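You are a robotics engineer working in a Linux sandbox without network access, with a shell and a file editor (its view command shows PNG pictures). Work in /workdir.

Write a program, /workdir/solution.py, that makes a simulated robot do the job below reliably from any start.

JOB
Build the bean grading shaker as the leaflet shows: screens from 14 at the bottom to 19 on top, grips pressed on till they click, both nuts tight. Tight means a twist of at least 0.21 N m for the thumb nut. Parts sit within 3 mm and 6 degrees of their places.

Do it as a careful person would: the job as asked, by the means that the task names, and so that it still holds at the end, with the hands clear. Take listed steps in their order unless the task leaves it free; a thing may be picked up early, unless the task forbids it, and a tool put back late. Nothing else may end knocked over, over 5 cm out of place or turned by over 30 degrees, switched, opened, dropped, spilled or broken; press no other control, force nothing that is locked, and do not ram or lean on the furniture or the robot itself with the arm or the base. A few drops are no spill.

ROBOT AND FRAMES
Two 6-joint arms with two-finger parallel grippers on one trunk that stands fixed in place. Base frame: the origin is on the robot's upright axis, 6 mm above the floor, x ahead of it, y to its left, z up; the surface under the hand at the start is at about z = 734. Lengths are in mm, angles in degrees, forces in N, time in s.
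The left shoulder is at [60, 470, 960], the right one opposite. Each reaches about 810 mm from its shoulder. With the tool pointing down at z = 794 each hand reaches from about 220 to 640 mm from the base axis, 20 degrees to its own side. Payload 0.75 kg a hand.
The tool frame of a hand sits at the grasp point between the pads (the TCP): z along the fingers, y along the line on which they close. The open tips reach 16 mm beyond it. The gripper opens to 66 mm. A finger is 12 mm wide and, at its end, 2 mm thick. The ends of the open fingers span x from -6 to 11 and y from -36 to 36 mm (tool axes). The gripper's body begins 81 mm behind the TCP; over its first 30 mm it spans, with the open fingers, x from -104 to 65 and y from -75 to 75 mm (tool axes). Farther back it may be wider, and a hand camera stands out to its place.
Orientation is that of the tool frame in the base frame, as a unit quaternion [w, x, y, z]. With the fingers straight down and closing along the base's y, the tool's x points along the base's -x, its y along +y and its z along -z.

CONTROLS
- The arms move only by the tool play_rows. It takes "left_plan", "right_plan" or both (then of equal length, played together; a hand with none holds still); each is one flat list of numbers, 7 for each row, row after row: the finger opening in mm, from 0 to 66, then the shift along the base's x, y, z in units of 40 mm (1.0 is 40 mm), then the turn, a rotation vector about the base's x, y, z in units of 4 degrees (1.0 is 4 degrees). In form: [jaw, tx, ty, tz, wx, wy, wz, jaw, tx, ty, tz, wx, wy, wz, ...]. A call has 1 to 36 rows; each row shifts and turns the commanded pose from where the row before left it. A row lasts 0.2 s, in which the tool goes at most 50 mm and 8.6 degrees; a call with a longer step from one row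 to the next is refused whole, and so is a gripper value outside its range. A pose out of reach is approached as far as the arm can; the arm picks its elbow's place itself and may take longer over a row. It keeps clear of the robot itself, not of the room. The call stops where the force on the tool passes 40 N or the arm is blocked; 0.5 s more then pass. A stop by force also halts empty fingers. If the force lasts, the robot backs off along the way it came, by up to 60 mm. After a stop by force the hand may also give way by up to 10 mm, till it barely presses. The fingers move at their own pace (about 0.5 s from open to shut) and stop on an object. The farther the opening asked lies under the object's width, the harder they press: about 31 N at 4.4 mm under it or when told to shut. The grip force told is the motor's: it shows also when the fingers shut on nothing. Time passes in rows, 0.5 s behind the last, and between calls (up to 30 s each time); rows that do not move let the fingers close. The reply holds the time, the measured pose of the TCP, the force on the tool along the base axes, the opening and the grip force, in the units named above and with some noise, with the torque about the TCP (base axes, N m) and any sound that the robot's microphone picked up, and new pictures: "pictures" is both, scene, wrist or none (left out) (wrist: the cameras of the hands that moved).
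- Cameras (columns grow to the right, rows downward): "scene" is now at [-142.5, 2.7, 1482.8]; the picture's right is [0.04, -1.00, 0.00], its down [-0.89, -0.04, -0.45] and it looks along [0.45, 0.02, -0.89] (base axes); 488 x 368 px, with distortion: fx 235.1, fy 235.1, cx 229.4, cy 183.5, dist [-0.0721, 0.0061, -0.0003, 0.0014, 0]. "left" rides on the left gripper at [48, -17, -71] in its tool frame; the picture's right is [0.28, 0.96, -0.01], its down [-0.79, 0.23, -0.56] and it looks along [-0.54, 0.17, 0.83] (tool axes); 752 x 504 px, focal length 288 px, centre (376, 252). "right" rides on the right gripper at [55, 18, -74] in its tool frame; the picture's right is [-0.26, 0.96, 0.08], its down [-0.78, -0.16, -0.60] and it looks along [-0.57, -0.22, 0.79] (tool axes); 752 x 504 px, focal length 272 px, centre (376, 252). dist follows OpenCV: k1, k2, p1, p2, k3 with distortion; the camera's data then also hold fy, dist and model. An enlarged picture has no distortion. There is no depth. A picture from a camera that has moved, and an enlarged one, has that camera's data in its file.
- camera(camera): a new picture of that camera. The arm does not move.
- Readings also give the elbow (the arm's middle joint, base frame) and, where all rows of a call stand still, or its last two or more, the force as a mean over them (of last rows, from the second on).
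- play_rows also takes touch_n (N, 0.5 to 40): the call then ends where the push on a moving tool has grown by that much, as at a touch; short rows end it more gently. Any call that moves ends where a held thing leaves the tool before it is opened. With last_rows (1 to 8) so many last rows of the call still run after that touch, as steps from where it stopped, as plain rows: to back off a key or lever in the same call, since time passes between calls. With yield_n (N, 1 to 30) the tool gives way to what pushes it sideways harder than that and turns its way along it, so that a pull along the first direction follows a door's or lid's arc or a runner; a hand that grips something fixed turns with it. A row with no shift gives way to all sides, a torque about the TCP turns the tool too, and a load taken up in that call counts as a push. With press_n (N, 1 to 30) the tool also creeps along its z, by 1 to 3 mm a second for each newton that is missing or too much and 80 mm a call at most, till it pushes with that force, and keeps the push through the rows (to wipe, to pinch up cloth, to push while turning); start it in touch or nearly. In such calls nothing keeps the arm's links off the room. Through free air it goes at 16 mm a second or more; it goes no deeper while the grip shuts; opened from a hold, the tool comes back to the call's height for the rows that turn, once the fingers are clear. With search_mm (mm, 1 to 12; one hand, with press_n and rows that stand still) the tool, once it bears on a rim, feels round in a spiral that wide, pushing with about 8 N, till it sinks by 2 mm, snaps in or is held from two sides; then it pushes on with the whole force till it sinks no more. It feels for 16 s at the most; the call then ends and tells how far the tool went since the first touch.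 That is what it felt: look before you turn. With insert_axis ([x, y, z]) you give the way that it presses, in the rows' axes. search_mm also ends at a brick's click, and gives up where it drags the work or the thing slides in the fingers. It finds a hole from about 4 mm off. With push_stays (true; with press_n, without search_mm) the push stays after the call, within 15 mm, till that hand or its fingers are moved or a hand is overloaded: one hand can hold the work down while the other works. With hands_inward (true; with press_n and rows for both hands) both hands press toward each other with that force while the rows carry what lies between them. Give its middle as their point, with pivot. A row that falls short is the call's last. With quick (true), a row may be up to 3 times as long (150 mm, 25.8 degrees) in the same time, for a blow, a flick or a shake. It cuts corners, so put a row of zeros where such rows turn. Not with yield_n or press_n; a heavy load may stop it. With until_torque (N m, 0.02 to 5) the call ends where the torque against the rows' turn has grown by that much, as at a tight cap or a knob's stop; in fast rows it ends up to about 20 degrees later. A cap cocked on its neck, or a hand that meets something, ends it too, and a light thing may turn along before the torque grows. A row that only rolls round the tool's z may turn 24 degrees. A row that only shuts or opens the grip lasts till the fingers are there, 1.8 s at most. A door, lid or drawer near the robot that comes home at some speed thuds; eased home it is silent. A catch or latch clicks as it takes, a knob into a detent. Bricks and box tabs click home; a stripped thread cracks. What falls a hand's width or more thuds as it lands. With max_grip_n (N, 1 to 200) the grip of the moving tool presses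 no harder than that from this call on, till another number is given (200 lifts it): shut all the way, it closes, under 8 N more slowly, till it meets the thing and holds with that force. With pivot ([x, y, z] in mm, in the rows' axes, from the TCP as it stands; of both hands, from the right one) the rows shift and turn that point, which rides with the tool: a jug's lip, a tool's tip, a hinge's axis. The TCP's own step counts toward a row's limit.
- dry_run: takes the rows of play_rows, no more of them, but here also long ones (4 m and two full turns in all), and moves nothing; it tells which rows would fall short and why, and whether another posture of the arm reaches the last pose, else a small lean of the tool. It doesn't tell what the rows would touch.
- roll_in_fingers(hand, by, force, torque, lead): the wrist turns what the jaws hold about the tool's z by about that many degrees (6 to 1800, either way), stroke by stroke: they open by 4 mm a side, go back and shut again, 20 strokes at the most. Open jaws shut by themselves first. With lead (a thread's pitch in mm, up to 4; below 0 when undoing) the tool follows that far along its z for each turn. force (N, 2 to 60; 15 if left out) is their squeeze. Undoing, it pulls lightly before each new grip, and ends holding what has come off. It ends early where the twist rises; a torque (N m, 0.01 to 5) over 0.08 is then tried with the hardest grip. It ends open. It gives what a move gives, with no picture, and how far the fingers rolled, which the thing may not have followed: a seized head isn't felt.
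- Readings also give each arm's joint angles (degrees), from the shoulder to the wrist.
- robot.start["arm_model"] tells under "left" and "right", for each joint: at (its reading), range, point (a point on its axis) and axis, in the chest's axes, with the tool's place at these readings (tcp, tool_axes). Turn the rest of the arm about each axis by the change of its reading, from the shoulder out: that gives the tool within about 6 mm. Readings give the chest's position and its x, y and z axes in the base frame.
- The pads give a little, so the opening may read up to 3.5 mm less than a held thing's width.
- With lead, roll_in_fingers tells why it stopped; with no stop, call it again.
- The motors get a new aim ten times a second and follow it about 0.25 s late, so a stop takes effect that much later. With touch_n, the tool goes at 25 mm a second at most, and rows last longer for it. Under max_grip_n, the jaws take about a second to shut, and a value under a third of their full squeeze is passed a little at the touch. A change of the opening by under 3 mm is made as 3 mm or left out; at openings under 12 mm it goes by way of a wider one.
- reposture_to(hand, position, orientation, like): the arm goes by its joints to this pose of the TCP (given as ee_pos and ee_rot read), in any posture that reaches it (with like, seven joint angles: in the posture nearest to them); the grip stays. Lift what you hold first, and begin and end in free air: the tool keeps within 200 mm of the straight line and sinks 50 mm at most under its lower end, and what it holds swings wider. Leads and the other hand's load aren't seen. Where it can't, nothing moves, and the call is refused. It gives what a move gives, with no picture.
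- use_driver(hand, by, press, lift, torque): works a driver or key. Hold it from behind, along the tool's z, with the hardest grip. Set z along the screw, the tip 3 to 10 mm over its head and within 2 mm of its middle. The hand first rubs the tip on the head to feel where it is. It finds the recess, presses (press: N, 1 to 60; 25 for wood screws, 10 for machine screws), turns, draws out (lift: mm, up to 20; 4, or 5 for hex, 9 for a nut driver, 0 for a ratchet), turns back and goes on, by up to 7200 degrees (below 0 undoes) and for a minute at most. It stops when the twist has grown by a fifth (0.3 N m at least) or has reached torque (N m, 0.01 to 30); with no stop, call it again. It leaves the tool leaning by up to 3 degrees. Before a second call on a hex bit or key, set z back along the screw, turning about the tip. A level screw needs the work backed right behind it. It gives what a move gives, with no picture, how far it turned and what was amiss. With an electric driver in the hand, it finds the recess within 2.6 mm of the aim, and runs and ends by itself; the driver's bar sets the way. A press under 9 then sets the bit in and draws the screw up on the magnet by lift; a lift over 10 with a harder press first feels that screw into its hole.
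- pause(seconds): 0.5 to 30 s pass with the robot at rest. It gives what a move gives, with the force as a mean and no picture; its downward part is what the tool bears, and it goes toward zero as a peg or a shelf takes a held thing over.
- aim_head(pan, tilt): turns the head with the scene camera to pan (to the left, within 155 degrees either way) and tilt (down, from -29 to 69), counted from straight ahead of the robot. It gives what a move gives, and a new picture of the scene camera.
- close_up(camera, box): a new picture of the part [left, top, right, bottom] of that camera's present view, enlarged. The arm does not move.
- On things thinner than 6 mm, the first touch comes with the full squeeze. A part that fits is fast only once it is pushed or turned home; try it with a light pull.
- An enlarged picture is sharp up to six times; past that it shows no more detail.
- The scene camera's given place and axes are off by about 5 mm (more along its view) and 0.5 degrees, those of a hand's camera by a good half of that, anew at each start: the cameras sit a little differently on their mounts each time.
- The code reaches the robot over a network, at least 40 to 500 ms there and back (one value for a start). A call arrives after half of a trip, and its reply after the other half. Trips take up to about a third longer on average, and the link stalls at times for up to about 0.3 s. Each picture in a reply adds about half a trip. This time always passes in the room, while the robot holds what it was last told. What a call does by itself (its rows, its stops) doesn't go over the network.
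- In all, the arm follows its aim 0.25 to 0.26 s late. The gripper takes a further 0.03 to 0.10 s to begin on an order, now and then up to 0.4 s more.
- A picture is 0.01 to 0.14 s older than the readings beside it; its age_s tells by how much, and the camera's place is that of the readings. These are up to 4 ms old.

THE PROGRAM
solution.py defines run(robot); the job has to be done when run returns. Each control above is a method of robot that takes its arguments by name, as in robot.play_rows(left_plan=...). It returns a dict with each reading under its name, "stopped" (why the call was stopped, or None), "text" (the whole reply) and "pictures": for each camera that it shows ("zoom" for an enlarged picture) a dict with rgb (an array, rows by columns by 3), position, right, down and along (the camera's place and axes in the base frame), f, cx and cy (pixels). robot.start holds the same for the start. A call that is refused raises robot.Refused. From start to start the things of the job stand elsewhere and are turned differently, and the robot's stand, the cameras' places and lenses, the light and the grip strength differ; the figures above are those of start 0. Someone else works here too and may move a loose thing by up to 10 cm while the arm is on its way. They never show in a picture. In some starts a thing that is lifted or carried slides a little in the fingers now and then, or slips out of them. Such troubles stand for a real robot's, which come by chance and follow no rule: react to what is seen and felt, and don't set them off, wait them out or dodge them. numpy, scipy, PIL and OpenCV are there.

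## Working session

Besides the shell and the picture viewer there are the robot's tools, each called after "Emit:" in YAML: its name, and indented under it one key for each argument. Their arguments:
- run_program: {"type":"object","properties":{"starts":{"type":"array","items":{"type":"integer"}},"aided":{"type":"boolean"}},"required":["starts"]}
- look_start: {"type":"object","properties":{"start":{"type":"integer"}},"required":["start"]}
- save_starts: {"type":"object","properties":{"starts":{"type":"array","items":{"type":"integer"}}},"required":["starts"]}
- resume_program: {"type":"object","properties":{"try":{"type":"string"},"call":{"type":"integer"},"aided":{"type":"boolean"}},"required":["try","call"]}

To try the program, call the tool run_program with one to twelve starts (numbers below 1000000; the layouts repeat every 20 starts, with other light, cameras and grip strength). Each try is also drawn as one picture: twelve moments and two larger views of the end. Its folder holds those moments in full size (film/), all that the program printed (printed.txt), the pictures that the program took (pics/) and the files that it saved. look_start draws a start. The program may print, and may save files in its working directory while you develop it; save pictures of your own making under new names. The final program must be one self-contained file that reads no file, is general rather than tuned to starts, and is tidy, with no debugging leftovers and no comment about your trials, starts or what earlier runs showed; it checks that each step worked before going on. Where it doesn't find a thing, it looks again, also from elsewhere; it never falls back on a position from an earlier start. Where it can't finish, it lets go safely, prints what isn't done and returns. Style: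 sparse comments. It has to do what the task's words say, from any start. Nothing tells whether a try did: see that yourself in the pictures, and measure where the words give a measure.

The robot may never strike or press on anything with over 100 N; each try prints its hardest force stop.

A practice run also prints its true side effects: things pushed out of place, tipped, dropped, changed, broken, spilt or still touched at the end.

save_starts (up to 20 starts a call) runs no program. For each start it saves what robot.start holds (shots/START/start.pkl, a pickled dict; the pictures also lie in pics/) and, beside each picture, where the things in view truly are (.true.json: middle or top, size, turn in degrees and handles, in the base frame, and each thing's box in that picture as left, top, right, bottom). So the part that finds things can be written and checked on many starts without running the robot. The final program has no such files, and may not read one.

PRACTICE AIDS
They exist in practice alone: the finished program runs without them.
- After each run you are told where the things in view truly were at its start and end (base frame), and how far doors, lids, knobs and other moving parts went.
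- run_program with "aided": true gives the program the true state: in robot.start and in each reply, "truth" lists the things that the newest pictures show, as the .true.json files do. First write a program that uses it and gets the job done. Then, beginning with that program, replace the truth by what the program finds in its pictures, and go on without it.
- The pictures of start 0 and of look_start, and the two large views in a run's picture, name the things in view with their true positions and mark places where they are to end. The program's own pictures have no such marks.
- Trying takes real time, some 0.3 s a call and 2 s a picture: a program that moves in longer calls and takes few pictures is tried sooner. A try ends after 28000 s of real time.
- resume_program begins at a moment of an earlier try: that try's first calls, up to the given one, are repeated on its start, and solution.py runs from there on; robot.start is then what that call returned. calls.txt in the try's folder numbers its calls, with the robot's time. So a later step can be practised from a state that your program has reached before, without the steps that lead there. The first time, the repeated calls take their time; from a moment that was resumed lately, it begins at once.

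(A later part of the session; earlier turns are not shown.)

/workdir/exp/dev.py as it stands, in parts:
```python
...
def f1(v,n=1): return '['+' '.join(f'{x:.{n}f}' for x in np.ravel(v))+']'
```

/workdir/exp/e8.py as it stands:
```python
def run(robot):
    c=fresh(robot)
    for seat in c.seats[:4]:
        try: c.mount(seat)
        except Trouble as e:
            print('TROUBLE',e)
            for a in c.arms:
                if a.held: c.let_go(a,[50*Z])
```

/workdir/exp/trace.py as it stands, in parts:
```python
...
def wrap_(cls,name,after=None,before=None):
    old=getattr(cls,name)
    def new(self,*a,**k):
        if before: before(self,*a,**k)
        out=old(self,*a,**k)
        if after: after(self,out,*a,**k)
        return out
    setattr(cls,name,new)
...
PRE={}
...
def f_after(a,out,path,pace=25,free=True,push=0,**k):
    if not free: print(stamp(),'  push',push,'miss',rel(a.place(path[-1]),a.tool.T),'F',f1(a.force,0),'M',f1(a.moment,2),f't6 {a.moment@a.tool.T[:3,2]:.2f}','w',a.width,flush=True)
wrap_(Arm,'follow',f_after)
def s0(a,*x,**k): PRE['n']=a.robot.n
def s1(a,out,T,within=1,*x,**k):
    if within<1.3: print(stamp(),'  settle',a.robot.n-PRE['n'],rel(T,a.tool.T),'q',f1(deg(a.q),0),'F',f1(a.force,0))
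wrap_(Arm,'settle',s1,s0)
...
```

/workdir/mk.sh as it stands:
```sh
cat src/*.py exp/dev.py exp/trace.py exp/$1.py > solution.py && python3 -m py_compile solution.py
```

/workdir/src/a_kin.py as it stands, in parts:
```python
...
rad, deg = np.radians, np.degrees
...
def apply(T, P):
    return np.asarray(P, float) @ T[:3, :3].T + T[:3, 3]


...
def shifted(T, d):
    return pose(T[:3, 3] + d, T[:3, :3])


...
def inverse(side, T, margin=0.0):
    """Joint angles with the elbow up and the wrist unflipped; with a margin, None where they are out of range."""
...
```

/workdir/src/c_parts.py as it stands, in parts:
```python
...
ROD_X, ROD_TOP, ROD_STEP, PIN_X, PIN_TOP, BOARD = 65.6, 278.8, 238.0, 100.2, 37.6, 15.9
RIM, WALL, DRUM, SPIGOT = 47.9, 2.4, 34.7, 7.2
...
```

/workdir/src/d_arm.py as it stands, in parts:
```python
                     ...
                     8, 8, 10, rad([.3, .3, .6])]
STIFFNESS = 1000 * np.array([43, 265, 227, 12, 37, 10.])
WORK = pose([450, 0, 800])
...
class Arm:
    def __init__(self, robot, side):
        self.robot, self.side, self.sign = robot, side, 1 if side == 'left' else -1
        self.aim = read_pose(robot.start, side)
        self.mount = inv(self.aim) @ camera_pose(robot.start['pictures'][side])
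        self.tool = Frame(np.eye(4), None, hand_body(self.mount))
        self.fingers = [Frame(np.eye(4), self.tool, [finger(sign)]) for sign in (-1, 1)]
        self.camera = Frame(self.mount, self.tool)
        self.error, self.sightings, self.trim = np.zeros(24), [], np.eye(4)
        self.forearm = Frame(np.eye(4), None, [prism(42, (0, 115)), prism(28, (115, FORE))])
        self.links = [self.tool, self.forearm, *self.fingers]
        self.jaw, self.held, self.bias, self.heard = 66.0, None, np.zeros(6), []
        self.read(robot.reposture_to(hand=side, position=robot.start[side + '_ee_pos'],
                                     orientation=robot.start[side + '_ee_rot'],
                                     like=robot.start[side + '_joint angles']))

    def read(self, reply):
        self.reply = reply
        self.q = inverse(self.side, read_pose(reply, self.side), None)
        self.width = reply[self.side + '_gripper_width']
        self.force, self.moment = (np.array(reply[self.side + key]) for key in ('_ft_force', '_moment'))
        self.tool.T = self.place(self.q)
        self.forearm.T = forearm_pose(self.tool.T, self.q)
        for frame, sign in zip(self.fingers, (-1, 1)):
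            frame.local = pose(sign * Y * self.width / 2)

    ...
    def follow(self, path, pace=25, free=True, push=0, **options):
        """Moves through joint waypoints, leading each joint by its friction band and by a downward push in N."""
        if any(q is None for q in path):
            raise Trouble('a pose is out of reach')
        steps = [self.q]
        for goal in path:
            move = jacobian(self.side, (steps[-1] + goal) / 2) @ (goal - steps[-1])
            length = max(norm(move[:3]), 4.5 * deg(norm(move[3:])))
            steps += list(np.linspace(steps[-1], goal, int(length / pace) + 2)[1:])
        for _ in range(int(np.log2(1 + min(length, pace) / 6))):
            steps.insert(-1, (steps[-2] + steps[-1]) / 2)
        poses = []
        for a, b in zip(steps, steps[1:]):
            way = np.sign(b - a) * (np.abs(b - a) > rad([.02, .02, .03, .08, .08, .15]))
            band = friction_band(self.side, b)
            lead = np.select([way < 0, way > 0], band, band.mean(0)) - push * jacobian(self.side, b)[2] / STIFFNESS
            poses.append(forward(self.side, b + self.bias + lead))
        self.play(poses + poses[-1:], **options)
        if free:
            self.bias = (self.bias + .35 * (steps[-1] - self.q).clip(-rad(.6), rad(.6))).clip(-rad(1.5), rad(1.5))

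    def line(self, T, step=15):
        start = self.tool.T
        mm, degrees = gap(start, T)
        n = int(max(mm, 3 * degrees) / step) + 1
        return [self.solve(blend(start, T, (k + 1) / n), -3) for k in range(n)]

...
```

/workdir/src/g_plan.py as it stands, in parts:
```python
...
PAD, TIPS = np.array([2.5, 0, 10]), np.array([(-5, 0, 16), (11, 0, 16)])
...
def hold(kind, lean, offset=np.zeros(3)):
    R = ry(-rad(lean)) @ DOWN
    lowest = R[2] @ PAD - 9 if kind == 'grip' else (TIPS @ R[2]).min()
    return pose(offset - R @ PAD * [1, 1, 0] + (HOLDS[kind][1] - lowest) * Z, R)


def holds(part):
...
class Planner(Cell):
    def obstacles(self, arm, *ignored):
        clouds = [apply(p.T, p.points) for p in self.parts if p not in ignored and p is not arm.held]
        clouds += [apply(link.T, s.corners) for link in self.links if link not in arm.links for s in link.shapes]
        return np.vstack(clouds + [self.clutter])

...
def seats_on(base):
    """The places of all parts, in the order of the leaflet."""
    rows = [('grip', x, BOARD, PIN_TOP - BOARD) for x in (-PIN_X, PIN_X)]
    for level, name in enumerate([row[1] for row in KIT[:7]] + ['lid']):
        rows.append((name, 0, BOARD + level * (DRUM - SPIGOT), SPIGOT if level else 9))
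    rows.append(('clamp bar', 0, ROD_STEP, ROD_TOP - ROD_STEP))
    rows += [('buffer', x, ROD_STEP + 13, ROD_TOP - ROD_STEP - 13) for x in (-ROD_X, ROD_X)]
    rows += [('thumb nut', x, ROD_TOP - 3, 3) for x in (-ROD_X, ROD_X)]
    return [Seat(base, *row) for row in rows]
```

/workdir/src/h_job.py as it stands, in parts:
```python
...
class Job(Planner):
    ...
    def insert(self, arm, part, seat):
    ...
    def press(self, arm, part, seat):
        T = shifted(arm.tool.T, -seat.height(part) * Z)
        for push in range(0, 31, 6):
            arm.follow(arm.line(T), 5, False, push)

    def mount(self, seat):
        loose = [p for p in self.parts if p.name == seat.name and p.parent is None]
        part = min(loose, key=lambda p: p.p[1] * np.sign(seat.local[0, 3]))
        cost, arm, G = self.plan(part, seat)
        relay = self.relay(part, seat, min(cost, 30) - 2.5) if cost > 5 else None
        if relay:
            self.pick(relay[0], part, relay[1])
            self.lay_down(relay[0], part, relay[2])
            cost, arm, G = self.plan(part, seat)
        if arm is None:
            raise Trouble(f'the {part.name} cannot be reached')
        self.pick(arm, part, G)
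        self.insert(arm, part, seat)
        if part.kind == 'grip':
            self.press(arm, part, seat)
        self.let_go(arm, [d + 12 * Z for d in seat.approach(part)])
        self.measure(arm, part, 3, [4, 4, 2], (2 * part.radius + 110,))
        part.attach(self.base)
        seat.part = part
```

```bash
cd /workdir; head -c 17000 runs/016_start21/printed.txt | cut -c1-220
```

```text
#35 t94 w81 survey 16 scale 0.9619 [6, 6]
[0.2 -0.2 -0.4 0.1 -2.1 -0.9 0.0 -0.0 0.1 0.9 -0.5 -0.3] [2.3 0.1 -3.3] [-4.1 0.3 7.0]
[-0.1 -0.1 -0.3 1.9 -1.0 -0.5 0.0 -0.0 0.1 -0.2 -0.6 -0.1] [-1.2 1.3 1.5] [6.2 -0.4 5.1]
#35 t94 w81 ==== STEP 0 grip pics 19 base [432.2 -23.5 738.0]
#35 t94 w81 PICK grip [299.7 361.7 750.0] left lean 52
#37 t100 w85   see 0.90 tool [-0.1 -0.3 -1.1][0.1 0.1 -0.3] part [0.4 0.6 0.0][0.0 0.0 -0.4] base [0.0 0.0]
#39 t104 w87   settle 1 [0.2 0.2 0.2][0.0 -0.1 0.1] q [-39 35 111 16 66 18] F [-6 4 6]
#40 t106 w88   shut 28.0 28.1
#42 t108 w91   see 0.93 tool [1.3 -0.4 -1.2][-0.1 -0.2 -0.1] part [0.6 -0.3 0.1][1.2 0.6 0.2] base [0.0 0.0]
#44 t116 w100   see 0.85 tool [0.9 -1.5 -1.8][0.0 0.2 0.3] part [0.4 0.7 0.3][-1.6 0.7 0.0] base [0.6 -2.0] SEAT [0.3 -0.1 53.9] [0.8 2.0]
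#48 t120 w106   see 0.88 tool [0.0 2.0 -0.1][-0.0 -0.1 -0.2] part [0.4 0.4 0.1][0.5 -0.6 -0.0] base [-0.3 2.0] SEAT [0.4 -0.7 27.9] [-0.7 -0.4]
#53 t128 w112   settle 5 [0.0 0.3 -0.4][0.2 0.2 0.0] q [-30 50 75 -58 71 118] F [4 -1 -1]
#54 t130 w113   push 0 miss [-0.3 0.1 0.2][-0.1 -0.3 -0.3] F [-6 4 4] M [0.00 0.18 -0.30] t6 0.06 w 28.0
#55 t131 w115   push 0 miss [0.5 -0.2 1.2][0.1 0.1 -0.3] F [-12 6 6] M [0.01 0.22 -0.27] t6 0.01 w 28.0
#56 t133 w117   push 0 miss [0.1 -0.2 4.3][-0.2 0.0 -0.2] F [2 2 7] M [0.09 0.20 -0.31] t6 0.01 w 28.0
#58 t133 w119   see 0.89 tool [-0.2 0.1 -0.2][-0.4 0.1 -0.0] part [-0.1 0.3 0.0][0.8 0.3 -0.0] base [0.0 -0.1] SEAT [-0.1 -0.2 2.0] [0.5 -0.2]
#59 t136 w121   push 0 miss [0.2 -0.1 2.1][-0.0 -0.2 -0.1] F [-10 8 7] M [0.19 0.00 0.11] t6 -0.14 w 28.0
   #60 play_rows ['heard: snap'] None ['heard']
#60 t137 w122   push 6 miss [-0.0 0.2 1.1][0.9 -0.9 -1.0] F [-6 1 14] M [-0.32 0.34 0.02] t6 -0.13 w 28.0
#61 t138 w124   push 12 miss [-0.4 0.4 1.0][1.9 -3.3 -2.3] F [10 -15 20] M [-0.32 0.34 -0.08] t6 -0.06 w 28.0
#62 t140 w126   push 18 miss [-0.3 2.7 -3.0][4.2 -6.9 -4.4] F [9 -19 23] M [-0.17 -0.35 -0.06] t6 0.32 w 28.0
   #63 play_rows ['stopped in row 4 (left hand): the held thing left the tool; the commanded pose is now the measured one'] stopped in row 4 (left hand): the held thing left the tool; the commanded pose is now the measur
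TROUBLE stopped in row 4 (left hand): the held thing left the tool; the commanded pose is now the measured one
#65 t146 w131 ==== STEP 1 grip pics 26 base [432.5 -23.6 738.0]
#65 t146 w133 PICK grip [348.0 -355.6 750.0] right lean -104
#68 t156 w140   see 0.95 tool [-1.0 0.1 0.6][-0.1 0.5 -0.1] part [-0.3 -0.1 0.0][0.0 -0.0 -0.3] base [0.0 0.0]
#73 t164 w144   settle 1 [-0.3 0.8 -0.3][0.1 0.3 0.4] q [23 27 122 -5 52 -5] F [-7 -4 6]
#74 t165 w145   shut 28.0 28.7
#76 t167 w149   see 0.93 tool [0.5 0.4 -0.0][0.1 -0.1 0.0] part [0.8 1.2 0.5][0.7 -1.2 0.1] base [0.0 0.0]
#78 t172 w155   see 0.89 tool [-0.1 -0.2 -0.4][-0.0 -0.1 -0.0] part [-0.1 -0.0 -0.3][0.3 0.1 0.3] base [0.0 -0.4]
#80 t176 w159   push 0 miss [0.9 0.9 1.0][-0.3 -0.3 -0.2] F [-4 -3 6] M [0.33 -0.18 0.07] t6 0.01 w 28.0
#83 t180 w163   see 0.98 tool [0.3 -0.0 0.5][0.0 -0.0 0.0] part [5.9 0.8 0.0][0.0 0.0 1.1] base [0.0 -0.0]
#83 t180 w164 PICK grip [429.0 -310.3 750.0] right lean 48
#85 t189 w170   see 0.97 tool [-0.0 0.3 -0.4][-0.5 0.2 0.1] part [0.4 -0.0 0.0][0.0 0.0 0.1] base [0.0 0.0]
#90 t196 w174   settle 3 [-0.1 0.3 -0.8][0.2 -0.9 -0.4] q [-0 34 116 53 47 42] F [-9 -0 5]
#91 t199 w176   shut 28.0 28.0
#93 t201 w180   see 0.94 tool [-0.0 0.1 0.3][0.1 0.0 -0.1] part [0.5 0.6 -0.2][0.2 -0.0 0.2] base [0.0 0.0]
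#96 t211 w192   see 0.90 tool [-0.4 -0.1 0.9][0.0 -0.5 -0.2] part [-0.0 0.8 -0.4][0.7 0.2 -0.0] base [-0.4 4.1] SEAT [-8.6 -1.7 54.7] [0.4 -0.1]
#102 t218 w200   see 0.94 tool [1.1 0.5 -1.1][0.3 0.1 0.2] part [0.3 -1.0 0.6][0.1 -0.2 -0.0] base [0.6 2.6] SEAT [-1.1 -3.9 27.0] [0.2 0.2]
#110 t230 w210   settle 8 [-0.2 -0.7 -0.4][-0.2 0.1 -0.0] q [28 38 96 63 50 -115] F [-10 -6 4]
#111 t231 w211   push 0 miss [0.2 -0.2 1.2][-0.1 0.1 0.3] F [-10 -5 5] M [0.02 0.11 0.17] t6 -0.04 w 28.0
#112 t233 w213   push 0 miss [-0.1 0.2 0.5][0.0 -0.2 0.4] F [4 0 4] M [0.00 0.16 0.21] t6 -0.03 w 28.0
#113 t234 w215   push 0 miss [0.4 -0.1 4.5][0.3 -0.1 0.2] F [-6 -5 8] M [-0.03 0.22 0.27] t6 -0.02 w 28.0
#115 t234 w218   see 0.95 tool [-0.4 0.4 0.3][-0.2 0.0 -0.2] part [-0.1 0.1 -0.1][0.9 0.0 -0.0] base [-0.1 -0.1] SEAT [0.2 0.4 2.5] [-0.0 -0.9]
#116 t237 w220   push 0 miss [0.1 0.1 2.7][0.0 0.0 0.0] F [-15 -10 10] M [-0.14 -0.07 -0.23] t6 0.12 w 28.0
#117 t239 w221   push 6 miss [-0.3 -0.1 2.6][-0.5 -0.6 1.0] F [-2 -0 15] M [0.38 0.35 0.08] t6 0.16 w 28.0
   #118 play_rows ['heard: snap'] None ['heard']
#118 t240 w223   push 12 miss [-0.8 -0.5 1.3][-1.7 -1.9 2.0] F [5 9 21] M [0.51 0.45 0.08] t6 0.21 w 28.0
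#119 t242 w225   push 18 miss [-0.9 -1.7 -0.5][-3.3 -4.3 4.0] F [7 15 21] M [0.20 -0.16 -0.04] t6 -0.10 w 28.0
   #120 play_rows ['stopped in row 3 (right hand): the held thing left the tool; the commanded pose is now the measured one'] stopped in row 3 (right hand): the held thing left the tool; the commanded pose is now the mea
TROUBLE stopped in row 3 (right hand): the held thing left the tool; the commanded pose is now the measured one
#122 t247 w229 ==== STEP 2 catch pan pics 37 base [432.6 -17.4 738.0]
#122 t247 w230 PICK catch pan [366.2 -207.2 738.0] right lean -40
#124 t254 w235   see 0.99 tool [0.4 -0.2 -0.0][-0.1 -0.0 0.0] part [0.2 -0.0 0.0][0.0 -0.0 -1.1] base [1.5 0.0]
#133 t268 w243   settle 3 [1.2 2.8 6.6][0.4 0.1 1.0] q [63 33 117 -52 55 -36] F [-4 -9 4]
#134 t270 w244   shut 2.4 27.4
#136 t272 w247   see 0.88 tool [0.2 -0.3 0.4][-0.0 0.1 0.0] part [1.4 2.4 -0.4][0.1 -5.0 0.0] base [0.1 -0.0]
#138 t276 w252   see 0.98 tool [-0.0 -0.3 -0.2][-0.0 -0.2 -0.0] part [1.2 1.6 -2.1][1.5 2.1 -0.0] base [0.2 -0.8]
#147 t288 w265   see 0.91 tool [0.1 -0.1 0.8][-0.2 0.1 -0.0] part [0.7 0.6 -1.0][1.3 -0.4 -0.0] base [-0.3 0.2] SEAT [-0.1 0.2 13.3] [0.2 -0.2]
#155 t302 w277   settle 8 [-0.0 -0.3 -0.4][-0.8 0.3 1.1] q [64 50 70 -44 69 -77] F [1 2 -1]
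#156 t303 w278   push 0 miss [0.6 0.1 1.4][-0.7 0.2 1.2] F [-5 -11 4] M [-0.26 0.06 -0.19] t6 -0.01 w 2.4
#157 t304 w280   push 0 miss [2.2 -0.4 4.3][-0.6 0.1 1.0] F [-5 -13 5] M [-0.19 0.04 -0.19] t6 0.03 w 2.4
#159 t304 w283   see 0.95 tool [-0.3 0.1 -0.1][0.0 0.0 0.1] part [-2.9 -1.1 3.9][-2.3 3.2 -0.0] base [-0.2 0.0] SEAT [-1.6 -1.4 4.6] [3.3 2.9]
#167 t315 w294   see 0.97 tool [0.2 -0.1 0.0][0.0 -0.0 -0.1] part [1.2 0.6 -1.1][0.8 -1.6 0.0] base [-0.1 0.0] SEAT [0.6 0.8 13.4] [-1.1 0.2]
#175 t328 w307   settle 8 [0.1 0.3 0.3][-0.9 0.4 1.3] q [64 50 72 -46 67 -74] F [-3 -6 -1]
#176 t330 w308   push 0 miss [1.0 -0.7 2.1][-0.8 0.3 1.0] F [-4 -8 5] M [-0.19 0.06 -0.23] t6 0.05 w 2.4
#177 t332 w311   push 0 miss [1.2 0.3 3.7][-0.7 0.3 1.1] F [-6 -13 6] M [-0.03 0.09 -0.14] t6 0.07 w 2.4
#179 t332 w313   see 0.97 tool [-0.0 0.1 0.2][-0.1 0.0 0.1] part [-0.7 0.1 2.0][0.4 1.0 -0.0] base [0.1 0.0] SEAT [-0.7 0.3 2.3] [1.3 0.4]
#186 t340 w323   see 0.96 tool [0.0 -0.1 -0.0][0.1 0.0 -0.1] part [1.9 -0.2 -3.0][-0.2 -2.4 0.0] base [-0.1 -0.1] SEAT [1.4 0.7 12.2] [-2.1 0.8]
#194 t354 w335   settle 8 [-0.4 -0.2 -0.3][-1.0 0.6 1.4] q [64 50 71 -44 68 -76] F [1 2 -3]
#195 t355 w337   push 0 miss [1.0 1.3 3.0][-0.6 0.3 1.4] F [-8 -17 4] M [0.28 0.09 0.12] t6 0.04 w 2.4
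#196 t356 w338   push 0 miss [1.2 -0.5 4.1][-0.6 0.4 1.3] F [-1 -1 4] M [-0.20 -0.11 -0.13] t6 0.02 w 2.4
#198 t356 w341   see 0.97 tool [0.0 0.2 -0.3][-0.1 -0.1 -0.1] part [-1.5 -0.4 2.7][-0.6 1.9 -0.0] base [0.0 0.0] SEAT [-1.3 -0.7 3.0] [2.2 1.3]
#206 t367 w354   see 1.00 tool [0.2 -0.1 -0.2][0.1 -0.1 0.1] part [0.3 -0.7 -0.7][-2.1 -1.1 0.0] base [-0.2 0.0] SEAT [-1.1 -2.3 12.1] [-0.5 3.1]
#214 t380 w366   settle 8 [0.2 -0.2 -0.4][-1.0 0.3 1.4] q [64 49 74 -46 64 -73] F [-3 -8 -3]
#215 t382 w368   push 0 miss [0.7 0.4 3.1][-0.7 0.3 1.1] F [-6 -12 4] M [-0.27 0.05 -0.19] t6 -0.02 w 2.4
#216 t383 w369   push 0 miss [0.8 -0.5 5.3][-0.9 0.2 1.3] F [-5 -11 6] M [-0.20 0.13 -0.18] t6 -0.00 w 2.4
#218 t383 w371   see 0.97 tool [-0.4 0.1 0.1][-0.0 0.0 -0.1] part [-0.4 0.2 0.2][0.9 1.0 -0.0] base [-0.1 0.1] SEAT [-0.8 -0.3 1.9] [1.2 -0.1]
#226 t393 w383   see 0.99 tool [0.1 -0.3 -0.1][0.0 0.1 0.0] part [0.1 -0.4 0.2][-1.6 -1.1 -0.0] base [-0.2 0.0] SEAT [-0.2 0.1 16.1] [-0.8 2.0]
#234 t406 w395   settle 8 [-0.1 -0.4 -0.3][-1.0 0.4 1.1] q [64 49 74 -45 64 -72] F [-0 -1 -3]
#235 t408 w396   push 0 miss [0.6 -0.7 1.9][-1.1 0.2 1.2] F [-3 -5 4] M [-0.24 0.06 -0.25] t6 0.05 w 2.4
#236 t409 w399   push 0 miss [1.0 -0.0 5.9][-0.7 -0.0 1.0] F [-7 -12 7] M [-0.18 0.14 -0.13] t6 -0.03 w 2.4
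#238 t409 w403   see 0.99 tool [0.1 0.4 0.4][-0.0 -0.0 0.1] part [0.4 0.6 -0.7][2.0 -0.2 -0.0] base [-0.4 0.3] SEAT [1.3 0.8 2.1] [-0.2 -1.3]
TROUBLE the catch pan does not go on
#240 t415 w409 ==== STEP 3 screen 14 pics 60 base [433.1 -17.5 738.1]
TROUBLE the screen 14 cannot be reached
```

View /workdir/runs/016_start21/film.png

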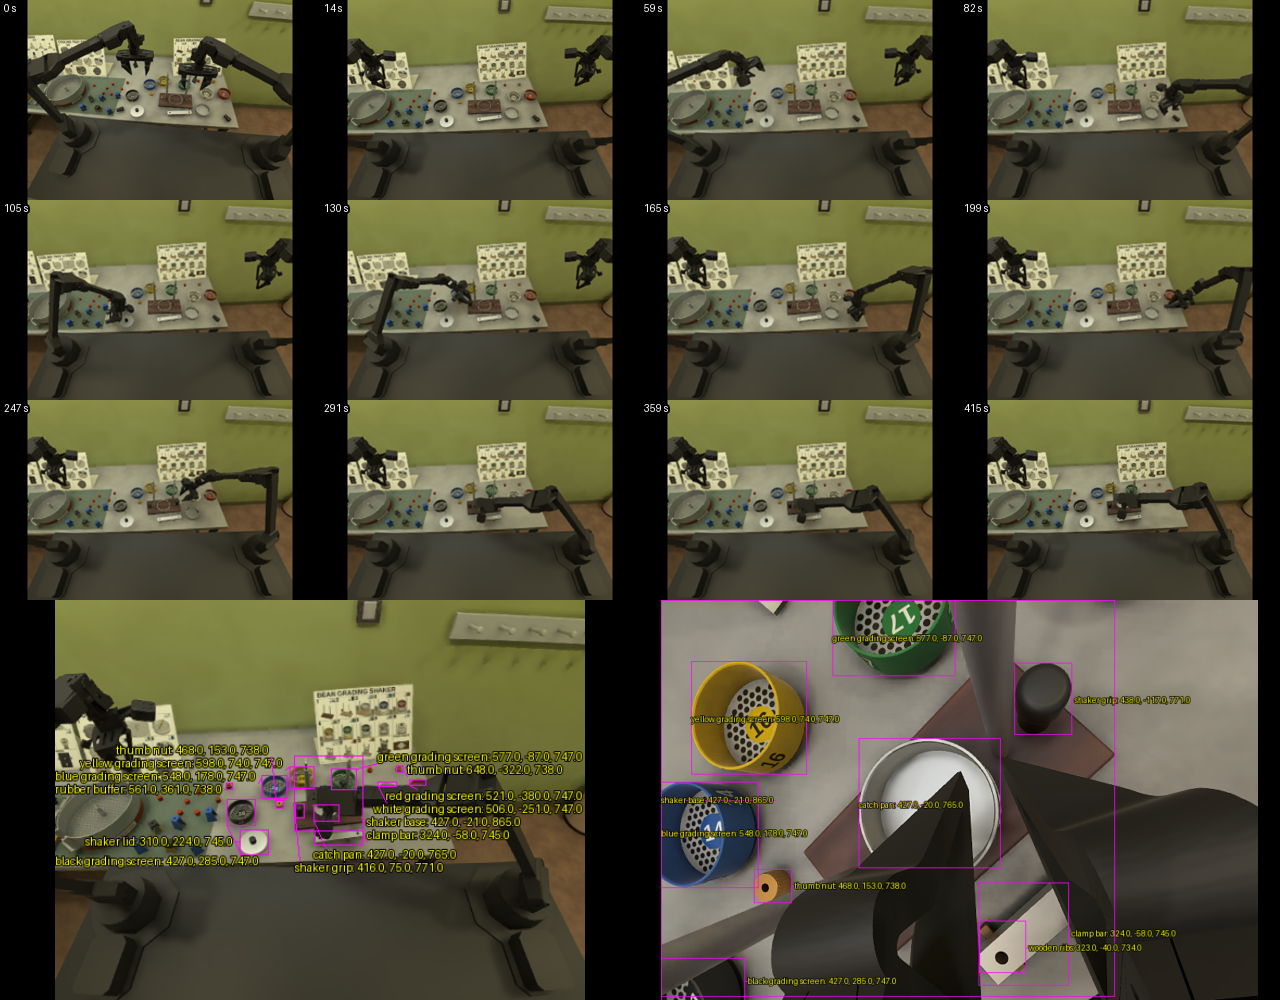

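```bash
cd /workdir && R=runs/016_start21; python3 mont.py /tmp/m.png 2 1 $R/o0124.jpg $R/o0136.jpg $R/o0042.jpg $R/o0076.jpg; sed -n '124,136p' $R/calls.txt | cut -c1-200; cat mont.py
```

```text
124 253.8 s camera
125 256.4 s play_rows
126 257.9 s play_rows
127 259.3 s play_rows
128 260.7 s play_rows
129 262.2 s play_rows
130 263.8 s play_rows
131 265.6 s play_rows
132 267.1 s play_rows
133 268.5 s play_rows
134 270.0 s play_rows
135 272.1 s play_rows
136 272.4 s camera
import sys,cv2,numpy as np
def mont(files,out,cols=3,scale=1.0,label=True):
    ims=[cv2.imread(f) if isinstance(f,str) else f for f in files]
    ims=[cv2.resize(i,None,fx=scale,fy=scale,interpolation=cv2.INTER_CUBIC if scale>1 else cv2.INTER_AREA) for i in ims]
    h=max(i.shape[0] for i in ims); w=max(i.shape[1] for i in ims)
    rows=(len(ims)+cols-1)//cols
    M=np.zeros((rows*h,cols*w,3),np.uint8)
    for k,i in enumerate(ims):
        if label and isinstance(files[k],str): cv2.putText(i,files[k].split('/')[-1][:-4],(3,14),0,0.5,(0,255,255),1)
        M[k//cols*h:k//cols*h+i.shape[0],k%cols*w:k%cols*w+i.shape[1]]=i
    cv2.imwrite(out,M)
if __name__=='__main__':
    mont(sys.argv[4:],sys.argv[1],int(sys.argv[2]),float(sys.argv[3]))
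```

View /tmp/m.png

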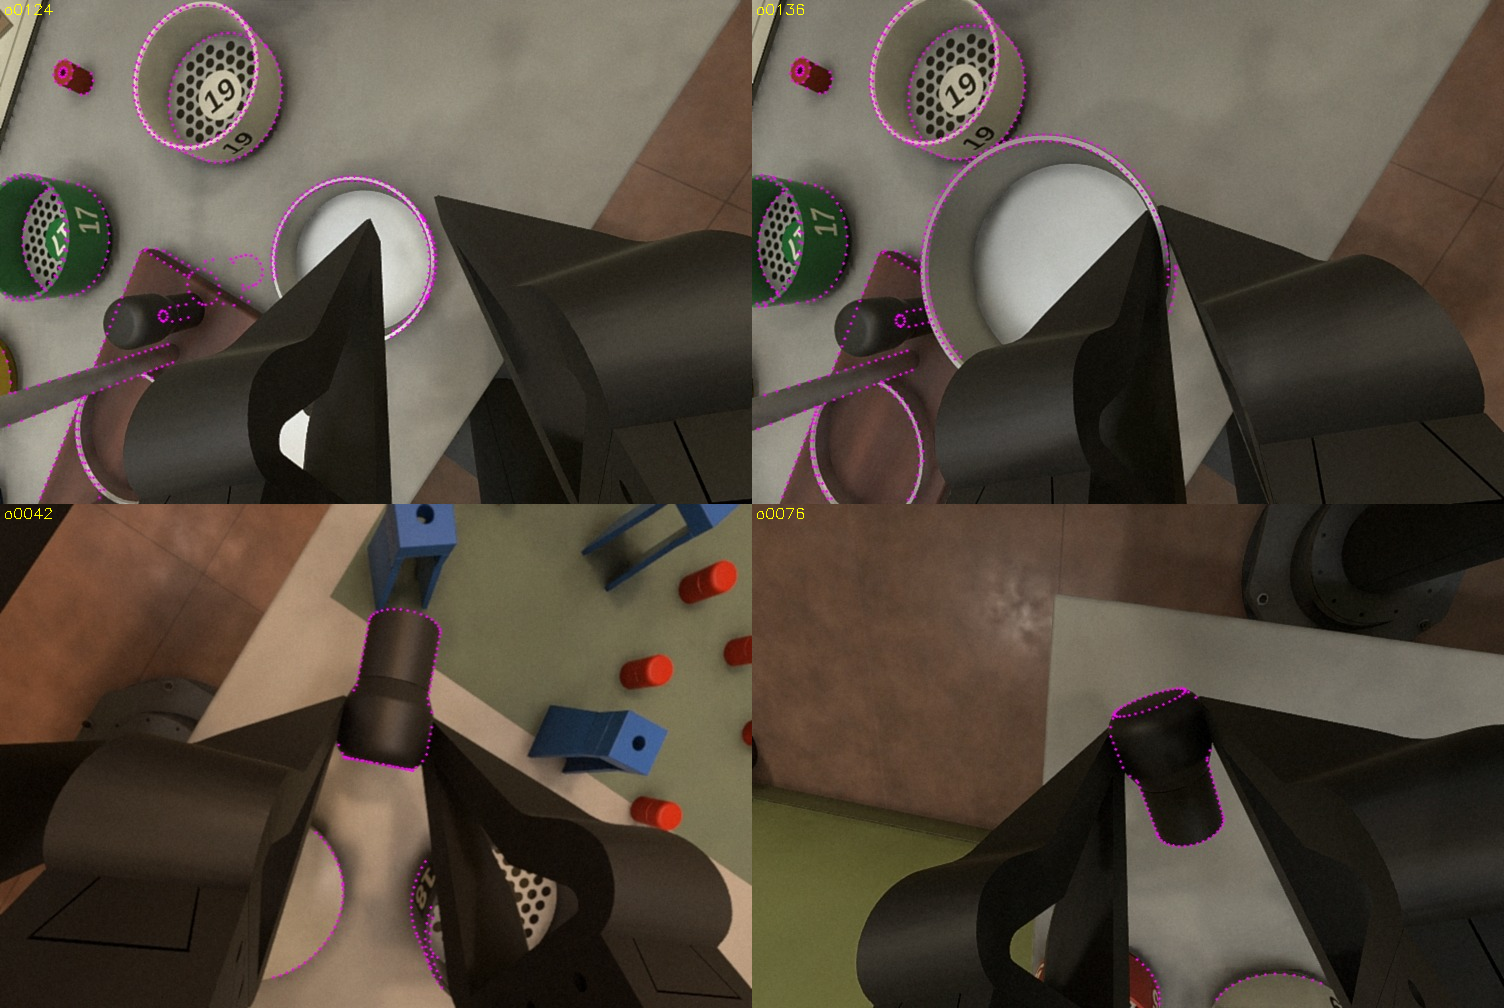

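```bash
cd /workdir && python3 - <<'EOF'
s=open('src/d_arm.py').read()
s=s.replace("[43, 265, 227, 12, 37, 10.]","[43, 265, 227, 35, 37, 10.]")
s=s.replace("        self.reply = reply\n","        self.reply = reply\n        self.heard += str(reply.get('heard') or '')\n").replace("np.zeros(6), []\n        self.read","np.zeros(6), ''\n        self.read")
s=s.replace(".clip(-rad(1.5), rad(1.5))",".clip(-rad(3), rad(3))")
open('src/d_arm.py','w').write(s)
s=open('src/g_plan.py').read()
s=s.replace("""        clouds += [apply(link.T, s.corners) for link in self.links if link not in arm.links for s in link.shapes]
""","")
s=s.replace("""    lowest = R[2] @ PAD - 9 if kind == 'grip' else (TIPS @ R[2]).min()
""","""    lowest = R[2] @ PAD - 9 if kind == 'grip' else (TIPS @ R[2]).min()
    if kind in ('screen', 'pan'):
        offset = offset + 6 * R[0, 2] * X + np.interp(abs(lean), [0, 24, 40, 56], [1, 4.5, 7.5, 10.5]) * Z
""")
s=s.replace("('grip', x, BOARD, PIN_TOP - BOARD)","('grip', x, BOARD + 1.2, PIN_TOP - BOARD - 1.2)")
s=s.replace("BOARD + level * (DRUM - SPIGOT), SPIGOT if level else 9)","18 + level * (DRUM - SPIGOT), SPIGOT)")
s=s.replace("""    rows.append(('clamp bar', 0, ROD_STEP, ROD_TOP - ROD_STEP))
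    rows += [('buffer', x, ROD_STEP + 13, ROD_TOP - ROD_STEP - 13) for x in (-ROD_X, ROD_X)]""","""    knob = rows[-1][2] + 30.2
    rows.append(('clamp bar', 0, knob, ROD_TOP - knob))
    rows += [('buffer', x, knob + 13, ROD_TOP - knob - 13) for x in (-ROD_X, ROD_X)]""")
open('src/g_plan.py','w').write(s)
s=open('src/h_job.py').read()
s=s.replace("""        for push in range(0, 31, 6):
            arm.follow(arm.line(T), 5, False, push)
""","""        for push in range(5, 31, 5):
            if 'snap' in arm.heard or 'click' in arm.heard:
                break
            arm.follow(arm.line(T), 5, False, push)
        arm.follow(arm.line(shifted(T, Z)), 5, False)
""")
s=s.replace("        self.insert(arm, part, seat)\n","        arm.heard = ''\n        self.insert(arm, part, seat)\n")
open('src/h_job.py','w').write(s)
s=open('exp/trace.py').read()
s=s.replace("wrap_(Arm,'follow',f_after)","""MOVES=[]
def f_before(a,path,pace=25,free=True,*x,**k): PRE['f']=(a.q,a.bias)
def f_log(a,out,path,pace=25,free=True,*x,**k):
    f_after(a,out,path,pace,free,*x,**k)
    with open('moves.txt','a') as f: print(a.robot.n,a.sign,int(free),a.held.kind if a.held else '-',*np.r_[deg(np.r_[PRE['f'][0],path[-2] if len(path)>1 else PRE['f'][0],path[-1],inverse(a.side,a.aim,None),a.q,PRE['f'][1]]),a.force,a.moment,apply(a.held.local,Z*a.held.height/2) if a.held else 0*Z].round(3),file=f)
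wrap_(Arm,'follow',f_log,f_before)""")
s=s.replace("'q',f1(deg(a.q),0),'F',f1(a.force,0))","'q',f1(deg(a.q),0),'b',f1(deg(a.bias)))")
open('exp/trace.py','w').write(s)
EOF
sed -i 's/c.seats\[:4\]/c.seats[:14]/' exp/e8.py; sh mk.sh e8
```

```text
(no output)
```

Emit:
run_program:
  starts: [21,7]
  aided: true

```text
start 21: the program ran to its end; ended at 380 s after 185 calls; force stops 0; side effects: none; picture: runs/017_start21/film.png
truly, at the start (base frame, mm): catch pan middle [358.0, -210.0, 747.0], turned -59.0 degrees; blue grading screen middle [548.0, 178.0, 747.0], turned -112.0 degrees; red grading screen middle [521.0, -380.0, 747.0], turned -34.0 degrees; yellow grading screen middle [598.0, 74.0, 747.0], turned -91.0 degrees; green grading screen middle [577.0, -87.0, 747.0], turned 79.0 degrees; black grading screen middle [427.0, 285.0, 747.0], turned -80.0 degrees; white grading screen middle [506.0, -251.0, 747.0], turned -117.0 degrees; shaker lid middle [310.0, 224.0, 745.0], turned -103.0 degrees; clamp bar middle [324.0, -58.0, 745.0], turned 98.0 degrees; rubber buffer middle [561.0, 361.0, 738.0], turned -115.0 degrees; rubber buffer middle [642.0, -202.0, 738.0], turned -4.0 degrees; thumb nut middle [468.0, 153.0, 738.0], turned -22.0 degrees; shaker grip middle [306.0, 340.0, 745.0], turned 112.0 degrees; thumb nut middle [648.0, -322.0, 738.0], turned 26.0 degrees; shaker grip middle [318.0, -370.0, 745.0], turned 30.0 degrees; wooden ribs middle [323.0, -40.0, 734.0], turned -80.0 degrees
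truly, at the end (base frame, mm): catch pan middle [427.0, -27.0, 765.0], turned -39.0 degrees; blue grading screen middle [426.0, -28.0, 791.0], turned -23.0 degrees; red grading screen middle [522.0, -381.0, 747.0], turned -36.0 degrees; yellow grading screen middle [598.0, 74.0, 747.0], turned -91.0 degrees; green grading screen middle [577.0, -87.0, 747.0], turned 79.0 degrees; black grading screen middle [427.0, 285.0, 747.0], turned -80.0 degrees; white grading screen middle [506.0, -251.0, 747.0], turned -117.0 degrees; shaker lid middle [310.0, 224.0, 745.0], turned -103.0 degrees; clamp bar middle [324.0, -58.0, 745.0], turned 98.0 degrees; rubber buffer middle [561.0, 361.0, 738.0], turned -115.0 degrees; rubber buffer middle [642.0, -202.0, 738.0], turned -4.0 degrees; thumb nut middle [468.0, 153.0, 738.0], turned -22.0 degrees; shaker grip middle [422.0, 70.0, 771.0], turned 64.0 degrees; thumb nut middle [648.0, -322.0, 738.0], turned 26.0 degrees; shaker grip middle [430.0, -123.0, 771.0], turned -115.0 degrees; shaker base middle [426.0, -26.0, 865.0], turned -88.0 degrees
t [0.2 -0.1 -0.5][-0.7 0.0 -0.0] base [0.4 -1.5]
#160 t325 w316   see 0.84 tool [-0.6 1.3 2.0][0.2 0.1 -0.0] part [0.1 -0.0 -0.3][0.1 0.3 -0.0] base [0.3 -1.1] SEAT [-0.3 3.8 13.6] [0.3 -0.3]
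#162 t329 w319   settle 2 [0.3 -0.1 0.3][0.2 -0.2 -0.1] q [-65 53 61 42 48 107] b [0.0 0.1 -0.1 -0.2 0.1 0.3]
#163 t330 w321   push 0 miss [0.7 1.1 0.4][0.1 0.1 0.2] F [0 -3 4] M [0.24 0.10 0.23] t6 -0.05 w 2.1
#164 t332 w324   push 0 miss [0.5 0.7 2.9][0.2 0.2 -0.1] F [-5 12 7] M [0.31 0.20 0.29] t6 -0.07 w 2.1
#166 t332 w327   see 0.80 tool [0.4 0.2 0.1][-0.0 0.1 -0.1] part [-0.1 0.1 0.2][0.3 0.3 -0.0] base [-1.0 0.3] SEAT [2.0 1.4 -1.4] [0.5 -0.5]
#172 t341 w337   see 0.97 tool [0.4 -0.1 -0.9][-0.2 -0.1 0.1] part [-0.1 -0.4 -1.7][-0.9 -0.1 0.0] base [0.0 -0.0] SEAT [1.9 1.0 -6.8] [0.4 0.4]
#172 t341 w337 ==== STEP 4 screen 15 pics 63 base [432.8 -25.8 746.6]
#172 t341 w340 PICK screen 15 [532.2 -375.8 738.0] right lean 0
#175 t356 w349   see 0.98 tool [-0.1 -0.4 -0.3][0.1 0.0 -0.1] part [0.1 0.1 0.0][0.0 -0.0 -0.0] base [-0.0 0.0]
#177 t360 w351   settle 1 [-0.5 0.0 1.0][-0.1 -0.0 -0.2] q [17 42 84 -2 55 19] b [0.0 0.1 -0.2 0.0 0.2 -0.0]
#178 t362 w352   shut 2.4 28.2
#180 t364 w355   see 0.98 tool [0.1 0.1 0.0][0.0 0.0 -0.0] part [-1.6 1.0 -0.0][0.3 -0.4 -0.0] base [-0.0 0.0]
TROUBLE the screen 15 cannot be brought to its place as it is held
#182 t368 w357 ==== STEP 5 screen 16 pics 65 base [432.8 -25.8 785.1]
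#182 t368 w360 PICK screen 16 [604.2 78.4 738.0] left lean 64
#185 t380 w368   see 0.00 tool [-0.1 -0.1 -1.6][0.5 0.0 -0.0] part [0.0 0.0 0.0][0.0 0.0 0.0] base [-0.0 0.0]
TROUBLE the screen 16 is not where it was
#185 t380 w368 ==== STEP 6 screen 17 pics 66 base [432.8 -25.8 800.1]
TROUBLE the screen 17 cannot be reached
#185 t380 w370 ==== STEP 7 screen 18 pics 66 base [432.8 -25.8 800.1]
TROUBLE the screen 18 cannot be reached
#185 t380 w372 ==== STEP 8 screen 19 pics 66 base [432.8 -25.8 800.1]
TROUBLE the screen 19 cannot be reached
#185 t380 w374 ==== STEP 9 lid pics 66 base [432.8 -25.8 800.1]
TROUBLE the lid cannot be reached
#185 t380 w375 ==== STEP 10 clamp bar pics 66 base [432.8 -25.8 800.1]
TROUBLE the clamp bar cannot be reached
#185 t380 w377 ==== STEP 11 buffer pics 66 base [432.8 -25.8 800.1]
TROUBLE the buffer cannot be reached
#185 t380 w378 ==== STEP 12 buffer pics 66 base [432.8 -25.8 800.1]
TROUBLE the buffer cannot be reached
#185 t380 w379 ==== STEP 13 thumb nut pics 66 base [432.8 -25.8 800.1]
TROUBLE the thumb nut cannot be reached

start 7: the program crashed; ended at 300 s after 131 calls; force stops 0; side effects: none; picture: runs/017_start7/film.png
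truly, at the start (base frame, mm): catch pan middle [288.0, -174.0, 749.0], turned -90.0 degrees; blue grading screen middle [497.0, 228.0, 749.0], turned -119.0 degrees; red grading screen middle [454.0, -285.0, 749.0], turned -100.0 degrees; yellow grading screen middle [690.0, 180.0, 749.0], turned 173.0 degrees; green grading screen middle [554.0, 19.0, 749.0], turned -87.0 degrees; black grading screen middle [535.0, 341.0, 749.0], turned -106.0 degrees; white grading screen middle [553.0, -193.0, 749.0], turned -104.0 degrees; shaker lid middle [355.0, 267.0, 747.0], turned -81.0 degrees; clamp bar middle [308.0, 62.0, 745.0], turned -95.0 degrees; rubber buffer middle [617.0, 391.0, 739.0], turned 98.0 degrees; rubber buffer middle [438.0, -133.0, 739.0], turned -173.0 degrees; thumb nut middle [627.0, 321.0, 739.0], turned 121.0 degrees; shaker grip middle [429.0, 351.0, 746.0], turned -163.0 degrees; thumb nut middle [563.0, -306.0, 739.0], turned 128.0 degrees; shaker grip middle [302.0, -294.0, 746.0], turned 3.0 degrees; shaker base middle [423.0, 39.0, 875.0], turned -97.0 degrees
truly, at the end (base frame, mm): catch pan middle [298.0, -165.0, 749.0], turned -85.0 degrees; blue grading screen middle [453.0, 236.0, 749.0], turned -145.0 degrees; red grading screen middle [454.0, -285.0, 749.0], turned -100.0 degrees; yellow grading screen middle [690.0, 180.0, 749.0], turned 173.0 degrees; green grading screen middle [554.0, 19.0, 749.0], turned -87.0 degrees; black grading screen middle [535.0, 341.0, 749.0], turned -106.0 degrees; white grading screen middle [553.0, -193.0, 749.0], turned -104.0 degrees; shaker lid middle [355.0, 267.0, 747.0], turned -81.0 degrees; clamp bar middle [308.0, 62.0, 745.0], turned -95.0 degrees; rubber buffer middle [617.0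, 391.0, 739.0], turned 98.0 degrees; rubber buffer middle [438.0, -133.0, 739.0], turned -173.0 degrees; thumb nut middle [627.0, 321.0, 739.0], turned 121.0 degrees; shaker grip middle [436.0, 141.0, 774.0], turned 93.0 degrees; thumb nut middle [563.0, -306.0, 739.0], turned 128.0 degrees; shaker grip middle [302.0, -294.0, 746.0], turned 3.0 degrees; stirring paddle middle [365.0, 505.0, 755.0], turned -102.0 degrees
193 ==== STEP 4 screen 15 pics 32 base [432.9 31.2 738.0]
#111 t219 w194 PICK screen 15 [461.0 -291.7 738.0] right lean -44
   #113 play_rows ['right hand out of reach, approached as far as the arm can: row 1 (row 1: joint 5 at its end (1 is at the shoulder); short by 22.0 mm and 6.0 degrees)'] None []
#114 t225 w199   see 1.00 tool [0.5 0.1 0.3][-0.1 -0.1 -0.1] part [-0.4 0.3 0.0][0.0 -0.0 0.0] base [-0.5 0.5]
   #115 play_rows ['right hand out of reach, approached as far as the arm can: row 1 (row 1: joint 5 at its end (1 is at the shoulder); short by 21.0 mm and 5.0 degrees)'] None []
#124 t288 w236   settle 3 [-28.1 -82.3 163.0][-4.0 -11.1 41.6] q [4 19 96 16 93 14] b [3.0 3.0 3.0 0.4 -3.0 3.0]
#125 t289 w237   shut 0.0 25.5
#127 t295 w242   see 0.63 tool [-0.5 0.2 -0.3][-0.1 0.1 0.1] part [-10.5 -12.7 -9.0][4.3 6.6 -0.0] base [0.7 1.3]
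   #128 play_rows ['right hand out of reach, approached as far as the arm can: row 6 (row 6: joint 5 at its end (1 is at the shoulder); short by 27.0 mm and 6.0 degrees)'] None []
#130 t298 w245   see 0.44 tool [0.1 0.3 -1.0][0.0 -0.2 -0.1] part [-2.4 -4.5 -1.9][-9.8 -0.1 0.0] base [-0.2 -0.2]
TROUBLE the screen 15 is not in the hand
Traceback (most recent call last):
  File "solution.py", line 1522, in run
    try: c.mount(seat)
         ~~~~~~~^^^^^^
  File "solution.py", line 1462, in new
    out=old(self,*a,**k)
  File "solution.py", line 1424, in mount
    self.insert(arm, part, seat)
    ~~~~~~~~~~~^^^^^^^^^^^^^^^^^
  File "solution.py", line 1391, in insert
    self.check_hold(arm)
    ~~~~~~~~~~~~~~~^^^^^
  File "solution.py", line 1347, in check_hold
    raise Trouble(f'the {arm.held.name} is not in the hand')
<run_path>.Trouble: the screen 15 is not in the hand

During handling of the above exception, another exception occurred:

Traceback (most recent call last):
  File "solution.py", line 1526, in run
    if a.held: c.let_go(a,[50*Z])
               ~~~~~~~~^^^^^^^^^^
  File "solution.py", line 1355, in let_go
    arm.follow(arm.line(shifted(T, shift)), 15)
    ~~~~~~~~~~^^^^^^^^^^^^^^^^^^^^^^^^^^^^^^^^^
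  File "solution.py", line 1462, in new
    out=old(self,*a,**k)
  File "solution.py", line 727, in follow
    raise Trouble('a pose is out of reach')
<run_path>.Trouble: a pose is out of reach
```

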